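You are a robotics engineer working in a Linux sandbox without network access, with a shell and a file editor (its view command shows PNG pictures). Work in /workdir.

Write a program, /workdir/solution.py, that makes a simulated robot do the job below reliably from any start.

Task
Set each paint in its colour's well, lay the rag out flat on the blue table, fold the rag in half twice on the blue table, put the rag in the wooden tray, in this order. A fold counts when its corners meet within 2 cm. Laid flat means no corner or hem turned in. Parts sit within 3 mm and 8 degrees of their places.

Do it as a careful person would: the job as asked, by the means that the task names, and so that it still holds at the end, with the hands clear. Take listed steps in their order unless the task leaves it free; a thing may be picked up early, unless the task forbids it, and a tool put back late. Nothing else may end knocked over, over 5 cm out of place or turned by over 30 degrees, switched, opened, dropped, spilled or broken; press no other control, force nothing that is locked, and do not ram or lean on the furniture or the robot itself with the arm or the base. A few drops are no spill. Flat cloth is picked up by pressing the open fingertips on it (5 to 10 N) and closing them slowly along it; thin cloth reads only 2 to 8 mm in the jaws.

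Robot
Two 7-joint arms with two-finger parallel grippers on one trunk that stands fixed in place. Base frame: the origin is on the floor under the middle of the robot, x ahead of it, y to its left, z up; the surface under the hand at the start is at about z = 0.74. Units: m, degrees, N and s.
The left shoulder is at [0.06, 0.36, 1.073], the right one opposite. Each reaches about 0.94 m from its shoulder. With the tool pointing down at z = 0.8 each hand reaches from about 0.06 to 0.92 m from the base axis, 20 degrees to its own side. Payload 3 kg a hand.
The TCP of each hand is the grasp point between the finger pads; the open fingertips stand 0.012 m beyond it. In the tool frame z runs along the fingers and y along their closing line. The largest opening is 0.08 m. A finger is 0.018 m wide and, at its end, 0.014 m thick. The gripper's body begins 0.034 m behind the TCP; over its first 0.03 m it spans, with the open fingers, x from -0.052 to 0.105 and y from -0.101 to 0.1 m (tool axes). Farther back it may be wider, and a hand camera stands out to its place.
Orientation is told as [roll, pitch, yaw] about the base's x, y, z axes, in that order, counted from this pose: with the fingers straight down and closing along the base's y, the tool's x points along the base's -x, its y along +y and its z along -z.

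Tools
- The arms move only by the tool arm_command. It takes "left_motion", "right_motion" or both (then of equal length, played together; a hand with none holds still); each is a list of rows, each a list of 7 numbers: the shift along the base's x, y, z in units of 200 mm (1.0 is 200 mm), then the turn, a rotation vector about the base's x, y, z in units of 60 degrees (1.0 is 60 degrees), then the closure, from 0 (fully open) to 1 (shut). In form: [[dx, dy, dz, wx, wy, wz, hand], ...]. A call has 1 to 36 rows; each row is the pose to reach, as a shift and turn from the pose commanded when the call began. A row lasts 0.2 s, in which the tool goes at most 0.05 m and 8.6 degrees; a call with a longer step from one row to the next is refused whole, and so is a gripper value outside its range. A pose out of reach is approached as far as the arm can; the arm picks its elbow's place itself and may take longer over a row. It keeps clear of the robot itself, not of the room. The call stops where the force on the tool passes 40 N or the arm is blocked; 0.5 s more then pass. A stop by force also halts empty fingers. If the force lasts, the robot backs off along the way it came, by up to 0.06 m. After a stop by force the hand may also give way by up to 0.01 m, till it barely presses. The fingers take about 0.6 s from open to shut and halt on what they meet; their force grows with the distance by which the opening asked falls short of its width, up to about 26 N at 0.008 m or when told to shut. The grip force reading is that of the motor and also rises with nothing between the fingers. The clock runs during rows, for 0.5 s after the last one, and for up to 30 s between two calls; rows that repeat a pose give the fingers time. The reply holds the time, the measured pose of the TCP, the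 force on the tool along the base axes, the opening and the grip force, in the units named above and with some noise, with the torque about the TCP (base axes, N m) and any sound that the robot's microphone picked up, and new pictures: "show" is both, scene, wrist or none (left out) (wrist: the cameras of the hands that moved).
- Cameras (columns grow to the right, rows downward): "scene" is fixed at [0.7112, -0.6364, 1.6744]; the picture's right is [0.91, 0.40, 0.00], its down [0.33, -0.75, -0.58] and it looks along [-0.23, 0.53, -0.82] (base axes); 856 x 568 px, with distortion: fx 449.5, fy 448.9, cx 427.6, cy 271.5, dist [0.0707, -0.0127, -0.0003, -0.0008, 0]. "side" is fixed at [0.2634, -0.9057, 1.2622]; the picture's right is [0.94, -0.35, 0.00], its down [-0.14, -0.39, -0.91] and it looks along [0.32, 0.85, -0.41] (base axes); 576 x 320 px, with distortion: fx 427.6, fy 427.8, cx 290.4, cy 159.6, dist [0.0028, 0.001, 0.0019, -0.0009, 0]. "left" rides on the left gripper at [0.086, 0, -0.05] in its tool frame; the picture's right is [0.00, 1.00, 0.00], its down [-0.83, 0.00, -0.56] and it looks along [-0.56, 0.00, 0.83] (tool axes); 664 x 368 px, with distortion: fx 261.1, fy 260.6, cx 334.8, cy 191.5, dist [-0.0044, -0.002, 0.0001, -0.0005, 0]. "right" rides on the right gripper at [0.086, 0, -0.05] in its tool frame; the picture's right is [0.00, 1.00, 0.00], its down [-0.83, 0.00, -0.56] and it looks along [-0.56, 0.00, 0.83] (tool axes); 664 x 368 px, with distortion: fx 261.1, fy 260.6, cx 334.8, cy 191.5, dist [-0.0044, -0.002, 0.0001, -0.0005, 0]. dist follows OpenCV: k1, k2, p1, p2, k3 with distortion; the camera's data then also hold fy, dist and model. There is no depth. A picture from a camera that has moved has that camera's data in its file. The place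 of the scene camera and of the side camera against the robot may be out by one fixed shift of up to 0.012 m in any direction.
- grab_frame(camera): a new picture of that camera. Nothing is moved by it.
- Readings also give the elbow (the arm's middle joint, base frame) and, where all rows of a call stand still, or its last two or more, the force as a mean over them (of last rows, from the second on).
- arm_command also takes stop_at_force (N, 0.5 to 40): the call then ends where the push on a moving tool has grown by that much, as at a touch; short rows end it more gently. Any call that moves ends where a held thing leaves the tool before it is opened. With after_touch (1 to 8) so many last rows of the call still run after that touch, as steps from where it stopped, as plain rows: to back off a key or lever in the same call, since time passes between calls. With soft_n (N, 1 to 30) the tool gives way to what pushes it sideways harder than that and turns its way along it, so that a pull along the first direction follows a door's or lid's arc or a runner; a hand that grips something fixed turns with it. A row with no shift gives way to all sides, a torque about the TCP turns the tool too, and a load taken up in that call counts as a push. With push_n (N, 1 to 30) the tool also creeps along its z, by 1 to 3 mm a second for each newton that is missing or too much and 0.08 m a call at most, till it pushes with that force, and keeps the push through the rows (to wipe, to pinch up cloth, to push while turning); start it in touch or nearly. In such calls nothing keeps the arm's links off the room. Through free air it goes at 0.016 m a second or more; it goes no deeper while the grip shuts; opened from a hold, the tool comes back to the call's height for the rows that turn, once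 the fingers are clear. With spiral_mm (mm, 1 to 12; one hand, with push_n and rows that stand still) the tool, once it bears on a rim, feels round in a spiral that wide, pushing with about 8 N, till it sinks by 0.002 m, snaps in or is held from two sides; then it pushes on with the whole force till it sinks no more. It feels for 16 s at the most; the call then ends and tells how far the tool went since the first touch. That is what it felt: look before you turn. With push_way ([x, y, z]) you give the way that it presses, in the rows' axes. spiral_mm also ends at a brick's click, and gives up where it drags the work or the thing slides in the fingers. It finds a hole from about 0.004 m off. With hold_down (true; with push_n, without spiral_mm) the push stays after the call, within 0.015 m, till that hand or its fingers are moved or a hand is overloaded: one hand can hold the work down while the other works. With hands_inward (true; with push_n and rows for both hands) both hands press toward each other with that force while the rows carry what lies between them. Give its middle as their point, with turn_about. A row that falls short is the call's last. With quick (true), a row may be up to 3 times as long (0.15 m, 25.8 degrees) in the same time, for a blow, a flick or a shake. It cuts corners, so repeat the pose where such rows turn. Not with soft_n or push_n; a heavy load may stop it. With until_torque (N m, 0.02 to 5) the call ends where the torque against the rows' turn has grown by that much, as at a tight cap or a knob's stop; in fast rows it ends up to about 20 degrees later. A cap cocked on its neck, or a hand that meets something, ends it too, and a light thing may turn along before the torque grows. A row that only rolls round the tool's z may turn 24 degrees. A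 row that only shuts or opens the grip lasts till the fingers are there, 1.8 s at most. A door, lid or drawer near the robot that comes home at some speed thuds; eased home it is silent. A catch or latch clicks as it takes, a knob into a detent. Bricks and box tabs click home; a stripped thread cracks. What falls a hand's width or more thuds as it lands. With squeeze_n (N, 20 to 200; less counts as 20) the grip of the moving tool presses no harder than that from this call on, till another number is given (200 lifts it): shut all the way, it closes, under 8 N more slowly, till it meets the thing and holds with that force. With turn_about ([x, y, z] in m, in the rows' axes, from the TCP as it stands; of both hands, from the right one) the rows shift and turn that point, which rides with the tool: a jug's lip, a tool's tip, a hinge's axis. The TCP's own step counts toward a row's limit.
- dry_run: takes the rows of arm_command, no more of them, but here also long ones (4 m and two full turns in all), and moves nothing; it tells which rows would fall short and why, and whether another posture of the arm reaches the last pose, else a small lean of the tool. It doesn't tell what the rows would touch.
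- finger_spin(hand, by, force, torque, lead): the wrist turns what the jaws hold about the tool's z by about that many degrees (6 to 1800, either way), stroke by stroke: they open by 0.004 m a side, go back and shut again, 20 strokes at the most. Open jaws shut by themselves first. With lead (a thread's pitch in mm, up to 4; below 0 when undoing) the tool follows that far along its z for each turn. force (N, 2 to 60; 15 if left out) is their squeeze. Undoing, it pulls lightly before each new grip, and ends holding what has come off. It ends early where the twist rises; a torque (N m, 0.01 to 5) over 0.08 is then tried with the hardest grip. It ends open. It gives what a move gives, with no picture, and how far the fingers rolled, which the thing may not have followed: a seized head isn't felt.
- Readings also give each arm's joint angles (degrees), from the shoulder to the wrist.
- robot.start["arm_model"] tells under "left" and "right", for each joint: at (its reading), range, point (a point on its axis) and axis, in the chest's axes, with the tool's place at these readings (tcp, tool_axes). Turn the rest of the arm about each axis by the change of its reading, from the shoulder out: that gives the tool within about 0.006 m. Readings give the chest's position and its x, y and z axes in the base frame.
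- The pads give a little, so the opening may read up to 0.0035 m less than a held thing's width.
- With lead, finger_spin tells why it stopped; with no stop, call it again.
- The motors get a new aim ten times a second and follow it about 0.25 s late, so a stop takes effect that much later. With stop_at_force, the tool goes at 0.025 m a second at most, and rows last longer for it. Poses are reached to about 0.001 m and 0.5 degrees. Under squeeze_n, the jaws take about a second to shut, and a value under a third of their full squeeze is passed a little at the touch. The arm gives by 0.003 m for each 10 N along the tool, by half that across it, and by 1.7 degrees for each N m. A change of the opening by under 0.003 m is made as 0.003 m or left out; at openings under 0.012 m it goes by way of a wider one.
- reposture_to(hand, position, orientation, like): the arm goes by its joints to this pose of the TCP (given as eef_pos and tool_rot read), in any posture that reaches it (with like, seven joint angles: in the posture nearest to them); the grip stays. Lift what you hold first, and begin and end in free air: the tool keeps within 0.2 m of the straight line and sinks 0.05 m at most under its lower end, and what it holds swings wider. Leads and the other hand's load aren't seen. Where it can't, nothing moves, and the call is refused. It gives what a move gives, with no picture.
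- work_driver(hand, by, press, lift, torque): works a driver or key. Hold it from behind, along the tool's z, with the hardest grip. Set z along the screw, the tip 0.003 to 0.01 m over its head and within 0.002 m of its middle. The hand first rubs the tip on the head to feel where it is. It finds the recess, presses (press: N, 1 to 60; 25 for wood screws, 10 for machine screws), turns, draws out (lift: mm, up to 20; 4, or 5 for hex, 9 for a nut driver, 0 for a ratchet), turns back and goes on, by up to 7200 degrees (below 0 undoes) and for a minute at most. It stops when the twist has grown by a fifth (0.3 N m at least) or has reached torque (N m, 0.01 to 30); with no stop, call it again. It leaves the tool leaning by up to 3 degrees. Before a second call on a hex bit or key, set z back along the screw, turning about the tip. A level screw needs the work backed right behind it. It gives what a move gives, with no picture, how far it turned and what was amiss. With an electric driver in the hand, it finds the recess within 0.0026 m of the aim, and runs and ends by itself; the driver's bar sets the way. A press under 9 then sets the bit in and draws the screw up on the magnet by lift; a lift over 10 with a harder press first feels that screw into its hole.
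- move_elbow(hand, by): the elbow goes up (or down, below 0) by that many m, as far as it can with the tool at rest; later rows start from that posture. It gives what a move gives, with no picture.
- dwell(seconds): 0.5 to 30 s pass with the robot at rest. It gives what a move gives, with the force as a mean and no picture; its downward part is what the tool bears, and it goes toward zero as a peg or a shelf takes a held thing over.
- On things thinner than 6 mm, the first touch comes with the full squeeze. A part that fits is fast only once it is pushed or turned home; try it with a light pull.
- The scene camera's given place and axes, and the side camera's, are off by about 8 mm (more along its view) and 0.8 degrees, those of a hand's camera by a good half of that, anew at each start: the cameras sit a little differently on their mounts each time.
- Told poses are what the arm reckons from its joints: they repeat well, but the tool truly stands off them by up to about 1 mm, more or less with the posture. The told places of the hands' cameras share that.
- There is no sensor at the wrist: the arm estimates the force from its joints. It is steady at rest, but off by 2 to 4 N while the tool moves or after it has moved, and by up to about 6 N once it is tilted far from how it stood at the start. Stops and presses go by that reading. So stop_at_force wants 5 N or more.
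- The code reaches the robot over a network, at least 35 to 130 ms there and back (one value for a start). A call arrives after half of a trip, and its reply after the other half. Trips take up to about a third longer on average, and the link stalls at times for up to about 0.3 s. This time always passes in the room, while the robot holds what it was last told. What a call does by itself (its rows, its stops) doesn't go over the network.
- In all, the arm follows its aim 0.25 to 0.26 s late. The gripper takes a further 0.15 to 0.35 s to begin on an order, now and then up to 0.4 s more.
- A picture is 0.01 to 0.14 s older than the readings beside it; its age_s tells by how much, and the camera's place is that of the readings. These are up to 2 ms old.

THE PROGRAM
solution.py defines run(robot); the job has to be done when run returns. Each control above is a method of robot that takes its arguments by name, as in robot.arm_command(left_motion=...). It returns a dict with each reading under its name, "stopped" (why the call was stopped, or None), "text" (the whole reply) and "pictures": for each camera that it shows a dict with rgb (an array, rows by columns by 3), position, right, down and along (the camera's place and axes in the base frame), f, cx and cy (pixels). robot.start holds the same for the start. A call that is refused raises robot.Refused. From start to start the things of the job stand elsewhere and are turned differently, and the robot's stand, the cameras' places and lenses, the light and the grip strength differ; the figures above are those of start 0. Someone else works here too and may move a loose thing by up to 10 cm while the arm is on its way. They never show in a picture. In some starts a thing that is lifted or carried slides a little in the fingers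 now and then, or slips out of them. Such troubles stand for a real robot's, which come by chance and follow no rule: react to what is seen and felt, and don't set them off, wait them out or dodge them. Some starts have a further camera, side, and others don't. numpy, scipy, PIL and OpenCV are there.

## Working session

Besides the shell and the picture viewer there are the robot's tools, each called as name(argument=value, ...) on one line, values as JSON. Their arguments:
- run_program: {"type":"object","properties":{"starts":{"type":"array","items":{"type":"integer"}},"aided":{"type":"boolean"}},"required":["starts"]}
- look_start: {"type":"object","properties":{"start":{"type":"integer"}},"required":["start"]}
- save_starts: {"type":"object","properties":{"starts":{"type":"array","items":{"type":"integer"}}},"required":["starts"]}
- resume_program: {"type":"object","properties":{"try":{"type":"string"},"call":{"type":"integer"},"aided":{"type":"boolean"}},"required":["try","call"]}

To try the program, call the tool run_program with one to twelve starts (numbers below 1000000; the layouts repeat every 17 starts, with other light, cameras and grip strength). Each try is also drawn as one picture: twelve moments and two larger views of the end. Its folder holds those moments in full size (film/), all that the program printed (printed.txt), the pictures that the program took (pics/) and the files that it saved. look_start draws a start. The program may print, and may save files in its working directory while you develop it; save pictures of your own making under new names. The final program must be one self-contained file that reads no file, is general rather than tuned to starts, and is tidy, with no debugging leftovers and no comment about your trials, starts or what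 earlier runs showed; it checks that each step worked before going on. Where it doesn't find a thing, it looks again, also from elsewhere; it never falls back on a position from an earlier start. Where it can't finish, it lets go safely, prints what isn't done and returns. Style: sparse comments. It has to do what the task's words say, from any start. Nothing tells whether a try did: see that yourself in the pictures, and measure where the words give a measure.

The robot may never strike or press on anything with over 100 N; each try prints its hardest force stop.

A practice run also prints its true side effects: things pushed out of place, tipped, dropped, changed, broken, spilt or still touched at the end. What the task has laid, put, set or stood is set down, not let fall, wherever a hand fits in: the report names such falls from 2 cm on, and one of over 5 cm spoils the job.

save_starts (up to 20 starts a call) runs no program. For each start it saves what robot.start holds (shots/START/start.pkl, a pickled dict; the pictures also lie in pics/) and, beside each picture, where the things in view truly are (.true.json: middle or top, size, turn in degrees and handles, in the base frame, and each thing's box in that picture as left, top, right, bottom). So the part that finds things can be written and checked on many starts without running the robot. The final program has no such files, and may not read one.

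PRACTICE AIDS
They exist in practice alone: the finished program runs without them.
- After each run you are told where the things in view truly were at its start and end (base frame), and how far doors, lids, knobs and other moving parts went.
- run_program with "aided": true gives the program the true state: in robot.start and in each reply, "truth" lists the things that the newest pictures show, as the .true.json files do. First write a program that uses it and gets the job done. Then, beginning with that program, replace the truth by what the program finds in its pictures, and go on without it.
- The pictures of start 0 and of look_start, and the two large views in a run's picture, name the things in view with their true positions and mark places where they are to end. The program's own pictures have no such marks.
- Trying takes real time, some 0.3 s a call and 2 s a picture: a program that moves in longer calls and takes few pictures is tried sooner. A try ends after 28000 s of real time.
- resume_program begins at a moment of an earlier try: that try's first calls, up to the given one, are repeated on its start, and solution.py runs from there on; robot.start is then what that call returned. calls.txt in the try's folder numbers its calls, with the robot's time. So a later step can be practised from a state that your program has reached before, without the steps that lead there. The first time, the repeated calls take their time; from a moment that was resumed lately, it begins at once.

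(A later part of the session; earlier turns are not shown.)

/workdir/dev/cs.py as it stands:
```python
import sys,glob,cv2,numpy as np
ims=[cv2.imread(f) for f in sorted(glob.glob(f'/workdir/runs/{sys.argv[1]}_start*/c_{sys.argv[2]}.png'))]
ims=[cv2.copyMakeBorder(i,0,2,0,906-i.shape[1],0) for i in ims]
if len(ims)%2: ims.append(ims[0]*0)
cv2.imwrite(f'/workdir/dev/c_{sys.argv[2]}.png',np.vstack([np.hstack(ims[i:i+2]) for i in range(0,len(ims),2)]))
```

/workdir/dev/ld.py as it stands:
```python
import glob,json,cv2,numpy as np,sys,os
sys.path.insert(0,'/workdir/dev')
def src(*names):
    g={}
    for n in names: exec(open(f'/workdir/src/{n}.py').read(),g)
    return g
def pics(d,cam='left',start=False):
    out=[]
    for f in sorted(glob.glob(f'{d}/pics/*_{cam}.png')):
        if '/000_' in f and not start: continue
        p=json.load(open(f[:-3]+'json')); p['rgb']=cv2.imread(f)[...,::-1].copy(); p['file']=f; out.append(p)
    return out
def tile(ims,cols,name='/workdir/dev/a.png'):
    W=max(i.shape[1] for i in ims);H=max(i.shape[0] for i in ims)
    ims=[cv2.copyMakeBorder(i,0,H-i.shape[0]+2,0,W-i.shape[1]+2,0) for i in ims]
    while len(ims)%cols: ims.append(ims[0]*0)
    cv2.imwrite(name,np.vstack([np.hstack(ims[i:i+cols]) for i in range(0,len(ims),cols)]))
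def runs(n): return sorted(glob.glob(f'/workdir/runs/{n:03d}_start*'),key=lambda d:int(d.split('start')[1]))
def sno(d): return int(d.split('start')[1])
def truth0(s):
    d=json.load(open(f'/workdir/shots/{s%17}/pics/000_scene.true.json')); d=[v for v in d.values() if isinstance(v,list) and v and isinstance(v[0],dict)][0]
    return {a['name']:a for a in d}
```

run_program(starts=[700,701,702,709,597,706,707,705,703,613,710,610], aided=true)

```text
start 700: the program ran to its end; ended at 469 s after 253 calls; force stops 0; side effects: none; picture: runs/086_start700/film.png
truly, at the start (base frame, m): enamel palette middle [0.725, 0.496, 0.745], turned 147.0 degrees; paint pan middle [0.518, 0.484, 0.751], turned -90.0 degrees; paint pan middle [0.518, 0.391, 0.751], turned -85.0 degrees; paint pan middle [0.518, 0.577, 0.751], turned -95.0 degrees; paint pan middle [0.518, 0.531, 0.751], turned -85.0 degrees; paint pan middle [0.518, 0.438, 0.751], turned -95.0 degrees; rag middle [0.667, 0.194, 0.75], its own corners [[0.525, 0.294, 0.741], [0.529, 0.12, 0.744], [0.814, 0.073, 0.741], [0.804, 0.286, 0.741]], 59% lying open; blue table top [0.795, 0.19, 0.74], turned 90.0 degrees; cloth tray top [0.716, -0.063, 0.745], turned -87.0 degrees; grey paint tray middle [0.518, 0.484, 0.745], turned -90.0 degrees; wooden tray middle [0.716, -0.063, 0.755], turned -87.0 degrees
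truly, at the end (base frame, m): enamel palette middle [0.725, 0.496, 0.745], turned 147.0 degrees; paint pan middle [0.518, 0.484, 0.751], turned -90.0 degrees; paint pan middle [0.518, 0.391, 0.751], turned -85.0 degrees; paint pan middle [0.518, 0.577, 0.751], turned -95.0 degrees; paint pan middle [0.518, 0.531, 0.751], turned -85.0 degrees; paint pan middle [0.518, 0.438, 0.751], turned -95.0 degrees; rag middle [0.707, -0.074, 0.751], its own corners [[0.636, -0.158, 0.751], [0.637, -0.15, 0.753], [0.635, -0.148, 0.754], [0.632, -0.154, 0.746]], 26% lying open; blue table top [0.795, 0.19, 0.74], turned 90.0 degrees; cloth tray top [0.715, -0.066, 0.745], turned -88.0 degrees; grey paint tray middle [0.518, 0.484, 0.745], turned -90.0 degrees
Done

start 701: the program ran to its end; ended at 483 s after 252 calls; force stops 0; side effects: none; picture: runs/086_start701/film.png
truly, at the start (base frame, m): enamel palette middle [0.721, 0.623, 0.745], turned 96.0 degrees; paint pan middle [0.531, 0.595, 0.751], turned -88.0 degrees; paint pan middle [0.535, 0.502, 0.751], turned -83.0 degrees; paint pan middle [0.527, 0.688, 0.751], turned -93.0 degrees; paint pan middle [0.529, 0.641, 0.751], turned -83.0 degrees; paint pan middle [0.533, 0.548, 0.751], turned -93.0 degrees; rag middle [0.667, 0.294, 0.75], its own corners [[0.526, 0.394, 0.741], [0.529, 0.22, 0.744], [0.814, 0.173, 0.741], [0.804, 0.385, 0.741]], 59% lying open; blue table top [0.795, 0.29, 0.74], turned 90.0 degrees; cloth tray top [0.633, 0.043, 0.745], turned -120.0 degrees; grey paint tray middle [0.531, 0.595, 0.745], turned -88.0 degrees; wooden tray middle [0.633, 0.043, 0.755], turned -120.0 degrees
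truly, at the end (base frame, m): enamel palette middle [0.721, 0.623, 0.745], turned 96.0 degrees; paint pan middle [0.531, 0.595, 0.751], turned -88.0 degrees; paint pan middle [0.535, 0.502, 0.751], turned -83.0 degrees; paint pan middle [0.527, 0.688, 0.751], turned -93.0 degrees; paint pan middle [0.529, 0.641, 0.751], turned -83.0 degrees; paint pan middle [0.533, 0.548, 0.751], turned -93.0 degrees; rag middle [0.62, 0.042, 0.751], its own corners [[0.514, 0.015, 0.75], [0.516, 0.019, 0.752], [0.515, 0.022, 0.753], [0.517, 0.018, 0.746]], 27% lying open; blue table top [0.795, 0.29, 0.74], turned 90.0 degrees; cloth tray top [0.631, 0.043, 0.745], turned -120.0 degrees; grey paint tray middle [0.531, 0.595, 0.745], turned -88.0 degrees
Done

start 702: the program ran to its end; ended at 480 s after 253 calls; force stops 0; side effects: none; picture: runs/086_start702/film.png
truly, at the start (base frame, m): enamel palette middle [0.686, 0.438, 0.745], turned 100.0 degrees; paint pan middle [0.531, 0.524, 0.751], turned -98.0 degrees; paint pan middle [0.518, 0.432, 0.751], turned -93.0 degrees; paint pan middle [0.544, 0.616, 0.751], turned -103.0 degrees; paint pan middle [0.537, 0.57, 0.751], turned -93.0 degrees; paint pan middle [0.525, 0.478, 0.751], turned -103.0 degrees; rag middle [0.667, 0.194, 0.75], its own corners [[0.525, 0.294, 0.741], [0.529, 0.12, 0.744], [0.814, 0.073, 0.741], [0.804, 0.286, 0.741]], 59% lying open; blue table top [0.795, 0.19, 0.74], turned 90.0 degrees; cloth tray top [0.665, -0.062, 0.745], turned -94.0 degrees; wooden tray middle [0.665, -0.062, 0.755], turned -94.0 degrees; grey paint tray middle [0.531, 0.524, 0.745], turned -98.0 degrees
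truly, at the end (base frame, m): enamel palette middle [0.686, 0.438, 0.745], turned 100.0 degrees; paint pan middle [0.531, 0.524, 0.751], turned -98.0 degrees; paint pan middle [0.518, 0.432, 0.751], turned -93.0 degrees; paint pan middle [0.544, 0.616, 0.751], turned -103.0 degrees; paint pan middle [0.537, 0.57, 0.751], turned -93.0 degrees; paint pan middle [0.525, 0.478, 0.751], turned -103.0 degrees; rag middle [0.655, -0.066, 0.753], its own corners [[0.585, -0.148, 0.749], [0.586, -0.141, 0.75], [0.582, -0.138, 0.752], [0.585, -0.145, 0.746]], 25% lying open; blue table top [0.795, 0.19, 0.74], turned 90.0 degrees; cloth tray top [0.662, -0.062, 0.745], turned -93.0 degrees; grey paint tray middle [0.531, 0.524, 0.745], turned -98.0 degrees
Done

start 709: the program ran to its end; ended at 468 s after 252 calls; force stops 0; side effects: none; picture: runs/086_start709/film.png
truly, at the start (base frame, m): enamel palette middle [0.667, 0.545, 0.745], turned -101.0 degrees; paint pan middle [0.533, 0.552, 0.751], turned -87.0 degrees; paint pan middle [0.538, 0.459, 0.751], turned -82.0 degrees; paint pan middle [0.528, 0.644, 0.751], turned -92.0 degrees; paint pan middle [0.531, 0.598, 0.751], turned -82.0 degrees; paint pan middle [0.535, 0.505, 0.751], turned -92.0 degrees; rag middle [0.667, 0.244, 0.75], its own corners [[0.526, 0.344, 0.741], [0.529, 0.17, 0.744], [0.814, 0.123, 0.741], [0.804, 0.335, 0.741]], 59% lying open; blue table top [0.795, 0.24, 0.74], turned 90.0 degrees; cloth tray top [0.75, -0.062, 0.745], turned -97.0 degrees; grey paint tray middle [0.533, 0.552, 0.745], turned -87.0 degrees
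truly, at the end (base frame, m): enamel palette middle [0.667, 0.545, 0.745], turned -101.0 degrees; paint pan middle [0.533, 0.552, 0.751], turned -87.0 degrees; paint pan middle [0.538, 0.459, 0.751], turned -82.0 degrees; paint pan middle [0.528, 0.644, 0.751], turned -92.0 degrees; paint pan middle [0.531, 0.598, 0.751], turned -82.0 degrees; paint pan middle [0.535, 0.505, 0.751], turned -92.0 degrees; rag middle [0.74, -0.065, 0.75], its own corners [[0.657, -0.14, 0.75], [0.656, -0.132, 0.752], [0.656, -0.128, 0.753], [0.656, -0.132, 0.746]], 27% lying open; blue table top [0.795, 0.24, 0.74], turned 90.0 degrees; cloth tray top [0.749, -0.058, 0.745], turned -97.0 degrees; grey paint tray middle [0.533, 0.552, 0.745], turned -87.0 degrees
Done

start 597: the program ran to its end; ended at 485 s after 252 calls; force stops 0; side effects: none; picture: runs/086_start597/film.png
truly, at the start (base frame, m): enamel palette middle [0.778, 0.439, 0.745], turned 165.0 degrees; paint pan middle [0.573, 0.366, 0.751], turned -85.0 degrees; paint pan middle [0.582, 0.273, 0.751], turned -80.0 degrees; paint pan middle [0.564, 0.458, 0.751], turned -90.0 degrees; paint pan middle [0.569, 0.412, 0.751], turned -80.0 degrees; paint pan middle [0.577, 0.319, 0.751], turned -90.0 degrees; rag middle [0.717, 0.095, 0.752], its own corners [[0.575, 0.194, 0.741], [0.58, 0.019, 0.744], [0.859, -0.027, 0.741], [0.854, 0.185, 0.741]], 57% lying open; blue table top [0.845, 0.09, 0.74], turned 90.0 degrees; cloth tray top [0.777, -0.135, 0.745], turned -116.0 degrees; grey paint tray middle [0.573, 0.366, 0.745], turned -85.0 degrees; wooden tray middle [0.777, -0.135, 0.755], turned -116.0 degrees
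truly, at the end (base frame, m): enamel palette middle [0.778, 0.439, 0.745], turned 165.0 degrees; paint pan middle [0.573, 0.366, 0.751], turned -85.0 degrees; paint pan middle [0.582, 0.273, 0.751], turned -80.0 degrees; paint pan middle [0.564, 0.458, 0.751], turned -90.0 degrees; paint pan middle [0.569, 0.412, 0.751], turned -80.0 degrees; paint pan middle [0.577, 0.319, 0.751], turned -90.0 degrees; rag middle [0.768, -0.132, 0.749], its own corners [[0.657, -0.167, 0.748], [0.667, -0.171, 0.75], [0.673, -0.161, 0.752], [0.667, -0.165, 0.746]], 28% lying open; blue table top [0.845, 0.09, 0.74], turned 90.0 degrees; cloth tray top [0.777, -0.134, 0.745], turned -115.0 degrees; grey paint tray middle [0.573, 0.366, 0.745], turned -85.0 degrees
Done

start 706: the program ran to its end; ended at 489 s after 250 calls; force stops 0; side effects: none; picture: runs/086_start706/film.png
truly, at the start (base frame, m): enamel palette middle [0.653, 0.397, 0.745], turned -96.0 degrees; paint pan middle [0.494, 0.487, 0.751], turned -103.0 degrees; paint pan middle [0.473, 0.396, 0.751], turned -98.0 degrees; paint pan middle [0.516, 0.577, 0.751], turned -108.0 degrees; paint pan middle [0.505, 0.532, 0.751], turned -98.0 degrees; paint pan middle [0.484, 0.441, 0.751], turned -108.0 degrees; rag middle [0.617, 0.144, 0.75], its own corners [[0.476, 0.244, 0.741], [0.479, 0.07, 0.744], [0.764, 0.023, 0.741], [0.754, 0.235, 0.741]], 59% lying open; blue table top [0.745, 0.14, 0.74], turned 90.0 degrees; cloth tray top [0.62, -0.118, 0.745], turned -122.0 degrees; wooden tray middle [0.62, -0.118, 0.755], turned -122.0 degrees; grey paint tray middle [0.494, 0.487, 0.745], turned -103.0 degrees
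truly, at the end (base frame, m): enamel palette middle [0.653, 0.397, 0.745], turned -96.0 degrees; paint pan middle [0.494, 0.487, 0.751], turned -103.0 degrees; paint pan middle [0.473, 0.396, 0.751], turned -98.0 degrees; paint pan middle [0.516, 0.577, 0.751], turned -108.0 degrees; paint pan middle [0.505, 0.532, 0.751], turned -98.0 degrees; paint pan middle [0.484, 0.441, 0.751], turned -108.0 degrees; rag middle [0.617, -0.117, 0.753], its own corners [[0.516, -0.155, 0.748], [0.52, -0.148, 0.75], [0.523, -0.145, 0.752], [0.521, -0.151, 0.746]], 26% lying open; blue table top [0.745, 0.14, 0.74], turned 90.0 degrees; cloth tray top [0.624, -0.119, 0.745], turned -122.0 degrees; grey paint tray middle [0.494, 0.487, 0.745], turned -103.0 degrees; wooden tray middle [0.624, -0.119, 0.755], turned -122.0 degrees
Done

start 707: the program ran to its end; ended at 476 s after 250 calls; force stops 0; side effects: none; picture: runs/086_start707/film.png
truly, at the start (base frame, m): enamel palette middle [0.577, 0.557, 0.745], turned 84.0 degrees; paint pan middle [0.419, 0.531, 0.751], turned -83.0 degrees; paint pan middle [0.43, 0.439, 0.751], turned -78.0 degrees; paint pan middle [0.408, 0.623, 0.751], turned -88.0 degrees; paint pan middle [0.414, 0.577, 0.751], turned -78.0 degrees; paint pan middle [0.425, 0.485, 0.751], turned -88.0 degrees; rag middle [0.567, 0.244, 0.75], its own corners [[0.426, 0.344, 0.741], [0.429, 0.17, 0.744], [0.714, 0.123, 0.741], [0.704, 0.335, 0.741]], 59% lying open; blue table top [0.695, 0.24, 0.74], turned 90.0 degrees; cloth tray top [0.636, -0.047, 0.745], turned -86.0 degrees; grey paint tray middle [0.419, 0.531, 0.745], turned -83.0 degrees; wooden tray middle [0.636, -0.047, 0.755], turned -86.0 degrees
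truly, at the end (base frame, m): enamel palette middle [0.577, 0.557, 0.745], turned 84.0 degrees; paint pan middle [0.419, 0.531, 0.751], turned -83.0 degrees; paint pan middle [0.43, 0.439, 0.751], turned -78.0 degrees; paint pan middle [0.408, 0.623, 0.751], turned -88.0 degrees; paint pan middle [0.414, 0.577, 0.751], turned -78.0 degrees; paint pan middle [0.425, 0.485, 0.751], turned -88.0 degrees; rag middle [0.621, -0.051, 0.751], its own corners [[0.55, -0.136, 0.751], [0.556, -0.135, 0.753], [0.557, -0.129, 0.754], [0.549, -0.131, 0.746]], 27% lying open; blue table top [0.695, 0.24, 0.74], turned 90.0 degrees; cloth tray top [0.633, -0.045, 0.745], turned -86.0 degrees; grey paint tray middle [0.419, 0.531, 0.745], turned -83.0 degrees
Done

start 705: the program ran to its end; ended at 486 s after 252 calls; force stops 0; side effects: none; picture: runs/086_start705/film.png
truly, at the start (base frame, m): enamel palette middle [0.585, 0.395, 0.745], turned -96.0 degrees; paint pan middle [0.461, 0.417, 0.751], turned -96.0 degrees; paint pan middle [0.45, 0.324, 0.751], turned -91.0 degrees; paint pan middle [0.471, 0.509, 0.751], turned -101.0 degrees; paint pan middle [0.466, 0.463, 0.751], turned -91.0 degrees; paint pan middle [0.456, 0.37, 0.751], turned -101.0 degrees; rag middle [0.567, 0.145, 0.752], its own corners [[0.426, 0.244, 0.741], [0.43, 0.07, 0.744], [0.705, 0.035, 0.769], [0.703, 0.236, 0.741]], 55% lying open; blue table top [0.695, 0.14, 0.74], turned 90.0 degrees; cloth tray top [0.582, -0.078, 0.745], turned -81.0 degrees; grey paint tray middle [0.461, 0.417, 0.745], turned -96.0 degrees; wooden tray middle [0.582, -0.078, 0.755], turned -81.0 degrees
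truly, at the end (base frame, m): enamel palette middle [0.585, 0.395, 0.745], turned -96.0 degrees; paint pan middle [0.461, 0.417, 0.751], turned -96.0 degrees; paint pan middle [0.45, 0.324, 0.751], turned -91.0 degrees; paint pan middle [0.471, 0.509, 0.751], turned -101.0 degrees; paint pan middle [0.466, 0.463, 0.751], turned -91.0 degrees; paint pan middle [0.456, 0.37, 0.751], turned -101.0 degrees; rag middle [0.578, -0.083, 0.753], its own corners [[0.526, -0.179, 0.75], [0.528, -0.172, 0.751], [0.523, -0.17, 0.753], [0.527, -0.174, 0.746]], 26% lying open; blue table top [0.695, 0.14, 0.74], turned 90.0 degrees; cloth tray top [0.58, -0.079, 0.745], turned -81.0 degrees; grey paint tray middle [0.461, 0.417, 0.745], turned -96.0 degrees; wooden tray middle [0.58, -0.079, 0.755], turned -81.0 degrees
Done

start 703: the program ran to its end; ended at 524 s after 300 calls; force stops 1, the hardest at 40 N; side effects: none; picture: runs/086_start703/film.png
truly, at the start (base frame, m): enamel palette middle [0.499, 0.372, 0.745], turned 59.0 degrees; paint pan middle [0.314, 0.455, 0.751], turned -86.0 degrees; paint pan middle [0.32, 0.362, 0.751], turned -81.0 degrees; paint pan middle [0.307, 0.548, 0.751], turned -91.0 degrees; paint pan middle [0.31, 0.501, 0.751], turned -81.0 degrees; paint pan middle [0.317, 0.409, 0.751], turned -91.0 degrees; rag middle [0.467, 0.144, 0.75], its own corners [[0.325, 0.244, 0.741], [0.329, 0.07, 0.744], [0.614, 0.023, 0.741], [0.604, 0.236, 0.741]], 59% lying open; blue table top [0.595, 0.14, 0.74], turned 90.0 degrees; cloth tray top [0.512, -0.154, 0.745], turned -74.0 degrees; wooden tray middle [0.512, -0.154, 0.755], turned -74.0 degrees
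truly, at the end (base frame, m): enamel palette middle [0.499, 0.372, 0.745], turned 59.0 degrees; paint pan middle [0.314, 0.455, 0.751], turned -86.0 degrees; paint pan middle [0.32, 0.362, 0.751], turned -81.0 degrees; paint pan middle [0.307, 0.548, 0.751], turned -91.0 degrees; paint pan middle [0.31, 0.501, 0.751], turned -81.0 degrees; paint pan middle [0.317, 0.409, 0.751], turned -91.0 degrees; rag middle [0.507, -0.163, 0.75], its own corners [[0.455, -0.257, 0.747], [0.452, -0.253, 0.75], [0.45, -0.252, 0.753], [0.446, -0.258, 0.746]], 27% lying open; blue table top [0.595, 0.14, 0.74], turned 90.0 degrees; cloth tray top [0.512, -0.151, 0.745], turned -74.0 degrees; grey paint tray middle [0.314, 0.455, 0.745], turned -86.0 degrees; wooden tray middle [0.512, -0.151, 0.755], turned -74.0 degrees
Done

start 613: the program ran to its end; ended at 479 s after 262 calls; force stops 0; side effects: none; picture: runs/086_start613/film.png
truly, at the start (base frame, m): enamel palette middle [0.578, 0.441, 0.745], turned -78.0 degrees; paint pan middle [0.404, 0.49, 0.751], turned -69.0 degrees; paint pan middle [0.437, 0.404, 0.751], turned -64.0 degrees; paint pan middle [0.371, 0.577, 0.751], turned -74.0 degrees; paint pan middle [0.387, 0.534, 0.751], turned -64.0 degrees; paint pan middle [0.421, 0.447, 0.751], turned -74.0 degrees; rag middle [0.517, 0.194, 0.751], its own corners [[0.376, 0.294, 0.741], [0.38, 0.12, 0.744], [0.659, 0.072, 0.741], [0.654, 0.285, 0.741]], 57% lying open; blue table top [0.645, 0.19, 0.74], turned 90.0 degrees; cloth tray top [0.501, -0.035, 0.745], turned -96.0 degrees; wooden tray middle [0.501, -0.035, 0.755], turned -96.0 degrees; grey paint tray middle [0.404, 0.49, 0.745], turned -69.0 degrees
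truly, at the end (base frame, m): enamel palette middle [0.578, 0.441, 0.745], turned -78.0 degrees; paint pan middle [0.404, 0.49, 0.751], turned -69.0 degrees; paint pan middle [0.437, 0.404, 0.751], turned -64.0 degrees; paint pan middle [0.371, 0.577, 0.751], turned -74.0 degrees; paint pan middle [0.387, 0.534, 0.751], turned -64.0 degrees; paint pan middle [0.421, 0.447, 0.751], turned -74.0 degrees; rag middle [0.501, -0.037, 0.75], its own corners [[0.421, -0.115, 0.751], [0.421, -0.106, 0.75], [0.417, -0.102, 0.753], [0.419, -0.11, 0.746]], 27% lying open; blue table top [0.645, 0.19, 0.74], turned 90.0 degrees; cloth tray top [0.504, -0.031, 0.745], turned -95.0 degrees; grey paint tray middle [0.404, 0.49, 0.745], turned -69.0 degrees
Done

start 710: the program ran to its end; ended at 483 s after 254 calls; force stops 0; side effects: none; picture: runs/086_start710/film.png
truly, at the start (base frame, m): enamel palette middle [0.62, 0.31, 0.745], turned 88.0 degrees; paint pan middle [0.469, 0.421, 0.751], turned -76.0 degrees; paint pan middle [0.491, 0.33, 0.751], turned -71.0 degrees; paint pan middle [0.447, 0.511, 0.751], turned -81.0 degrees; paint pan middle [0.458, 0.466, 0.751], turned -71.0 degrees; paint pan middle [0.48, 0.375, 0.751], turned -81.0 degrees; rag middle [0.567, 0.094, 0.75], its own corners [[0.425, 0.194, 0.741], [0.429, 0.02, 0.744], [0.714, -0.027, 0.741], [0.704, 0.185, 0.741]], 59% lying open; blue table top [0.695, 0.09, 0.74], turned 90.0 degrees; cloth tray top [0.642, -0.185, 0.745], turned -96.0 degrees; wooden tray middle [0.642, -0.185, 0.755], turned -96.0 degrees; grey paint tray middle [0.469, 0.421, 0.745], turned -76.0 degrees
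truly, at the end (base frame, m): enamel palette middle [0.62, 0.31, 0.745], turned 88.0 degrees; paint pan middle [0.469, 0.421, 0.751], turned -76.0 degrees; paint pan middle [0.491, 0.33, 0.751], turned -71.0 degrees; paint pan middle [0.447, 0.511, 0.751], turned -81.0 degrees; paint pan middle [0.458, 0.466, 0.751], turned -71.0 degrees; paint pan middle [0.48, 0.375, 0.751], turned -81.0 degrees; rag middle [0.632, -0.188, 0.752], its own corners [[0.548, -0.262, 0.748], [0.556, -0.253, 0.752], [0.553, -0.25, 0.753], [0.55, -0.256, 0.746]], 26% lying open; blue table top [0.695, 0.09, 0.74], turned 90.0 degrees; cloth tray top [0.64, -0.183, 0.745], turned -96.0 degrees; grey paint tray middle [0.469, 0.421, 0.745], turned -76.0 degrees; wooden tray middle [0.64, -0.183, 0.755], turned -96.0 degrees
Done

start 610: the program ran to its end; ended at 479 s after 250 calls; force stops 0; side effects: none; picture: runs/086_start610/film.png
truly, at the start (base frame, m): enamel palette middle [0.669, 0.414, 0.745], turned 155.0 degrees; paint pan middle [0.461, 0.435, 0.751], turned -89.0 degrees; paint pan middle [0.462, 0.342, 0.751], turned -84.0 degrees; paint pan middle [0.459, 0.527, 0.751], turned -94.0 degrees; paint pan middle [0.46, 0.481, 0.751], turned -84.0 degrees; paint pan middle [0.461, 0.388, 0.751], turned -94.0 degrees; rag middle [0.617, 0.145, 0.752], its own corners [[0.476, 0.244, 0.741], [0.479, 0.07, 0.744], [0.754, 0.023, 0.741], [0.753, 0.237, 0.741]], 57% lying open; blue table top [0.745, 0.14, 0.74], turned 90.0 degrees; cloth tray top [0.635, -0.104, 0.745], turned -63.0 degrees; wooden tray middle [0.635, -0.104, 0.755], turned -63.0 degrees; grey paint tray middle [0.461, 0.435, 0.745], turned -89.0 degrees
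truly, at the end (base frame, m): enamel palette middle [0.669, 0.414, 0.745], turned 155.0 degrees; paint pan middle [0.461, 0.435, 0.751], turned -89.0 degrees; paint pan middle [0.462, 0.342, 0.751], turned -84.0 degrees; paint pan middle [0.459, 0.527, 0.751], turned -94.0 degrees; paint pan middle [0.46, 0.481, 0.751], turned -84.0 degrees; paint pan middle [0.461, 0.388, 0.751], turned -94.0 degrees; rag middle [0.63, -0.118, 0.751], its own corners [[0.602, -0.229, 0.748], [0.611, -0.217, 0.75], [0.603, -0.217, 0.752], [0.599, -0.221, 0.746]], 27% lying open; blue table top [0.745, 0.14, 0.74], turned 90.0 degrees; cloth tray top [0.634, -0.106, 0.745], turned -64.0 degrees; grey paint tray middle [0.461, 0.435, 0.745], turned -89.0 degrees; wooden tray middle [0.634, -0.106, 0.755], turned -64.0 degrees
Done
```

```bash
cd /workdir && (cd dev; python res.py 086) ; python dev/cs.py 086 F2; python dev/cs.py 086 T; grep -n -i "force\|stop" runs/086_start703/calls.txt | head -20; cat runs/086_start703/printed.txt | tail -40
```

```text
597 e495 s42 F1 5,4,1 4,0,1 s42 | F2 6,-6,4 9,-3,5 0,-2,6 =10 s42 | T 9,0,2 2,5,4 -6,-2,6 =16 t485/1104
610 e395 s42 F1 -1,4,8 -2,4,2 s42 | F2 4,0,6 3,5,7 0,2,8 =9 s42 | T 6,4,2 -7,9,4 -5,2,6 =14 t478/1074
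613 e295 s30 F1 -5,4,4 -4,4,2 s30 | F2 3,4,4 -3,6,5 -3,1,8 =8 s30 | T 2,4,0 -4,-2,4 -3,-7,7 =15 t479/1085
700 e445 s42 F1 -3,1,8 0,2,2 s42 | F2 2,3,5 -1,1,7 -2,0,9 =9 s42 | T 0,5,5 -5,1,6 -6,0,8 =10 t469/1065
701 e446 s42 F1 -1,1,7 0,1,2 s42 | F2 3,0,3 2,-1,6 0,-2,7 =7 s42 | T 3,2,3 1,-1,6 1,-4,7 =8 t483/1087
702 e444 s42 F1 -1,2,2 -1,2,2 s42 | F2 2,1,4 1,3,5 0,0,7 =7 s42 | T 2,2,3 -2,-1,5 0,-6,7 =9 t480/1073
703 e245 {STOP row 1 (left hand): 40 N } s18 F1 -7,-1,6 -3,3,2 s18 | F2 -1,6,2 -3,2,4 -5,-1,7 =9 s42 | T -5,7,1 -7,2,4 -7,0,6 =9 t523/1218
705 e345 s42 F1 -3,6,0 -2,3,2 s42 | F2 6,3,4 4,4,5 2,0,7 =7 s42 | T 3,4,4 -2,2,5 -1,-2,7 =9 t485/1105
706 e396 s42 F1 1,3,6 5,4,0 s42 | F2 4,-1,4 1,-1,5 -1,1,7 =7 s42 | T 4,2,1 0,-3,5 -2,-6,7 =12 t489/1111
707 e346 s42 F1 -1,4,6 5,4,0 s42 | F2 5,0,1 7,-1,5 4,1,6 =8 s42 | T 3,3,4 -2,7,7 -5,5,7 =10 t476/1074
709 e446 s42 F1 -3,6,6 2,6,1 s42 | F2 6,4,5 2,0,6 1,1,7 =8 s42 | T 3,7,3 0,0,6 -2,-2,7 =12 t468/1034
710 e345 s42 F1 0,3,6 -1,1,2 s42 | F2 4,0,4 0,2,6 -3,1,7 =7 s42 | T 4,4,2 -5,1,7 -5,-2,8 =13 t482/1111
Done
```

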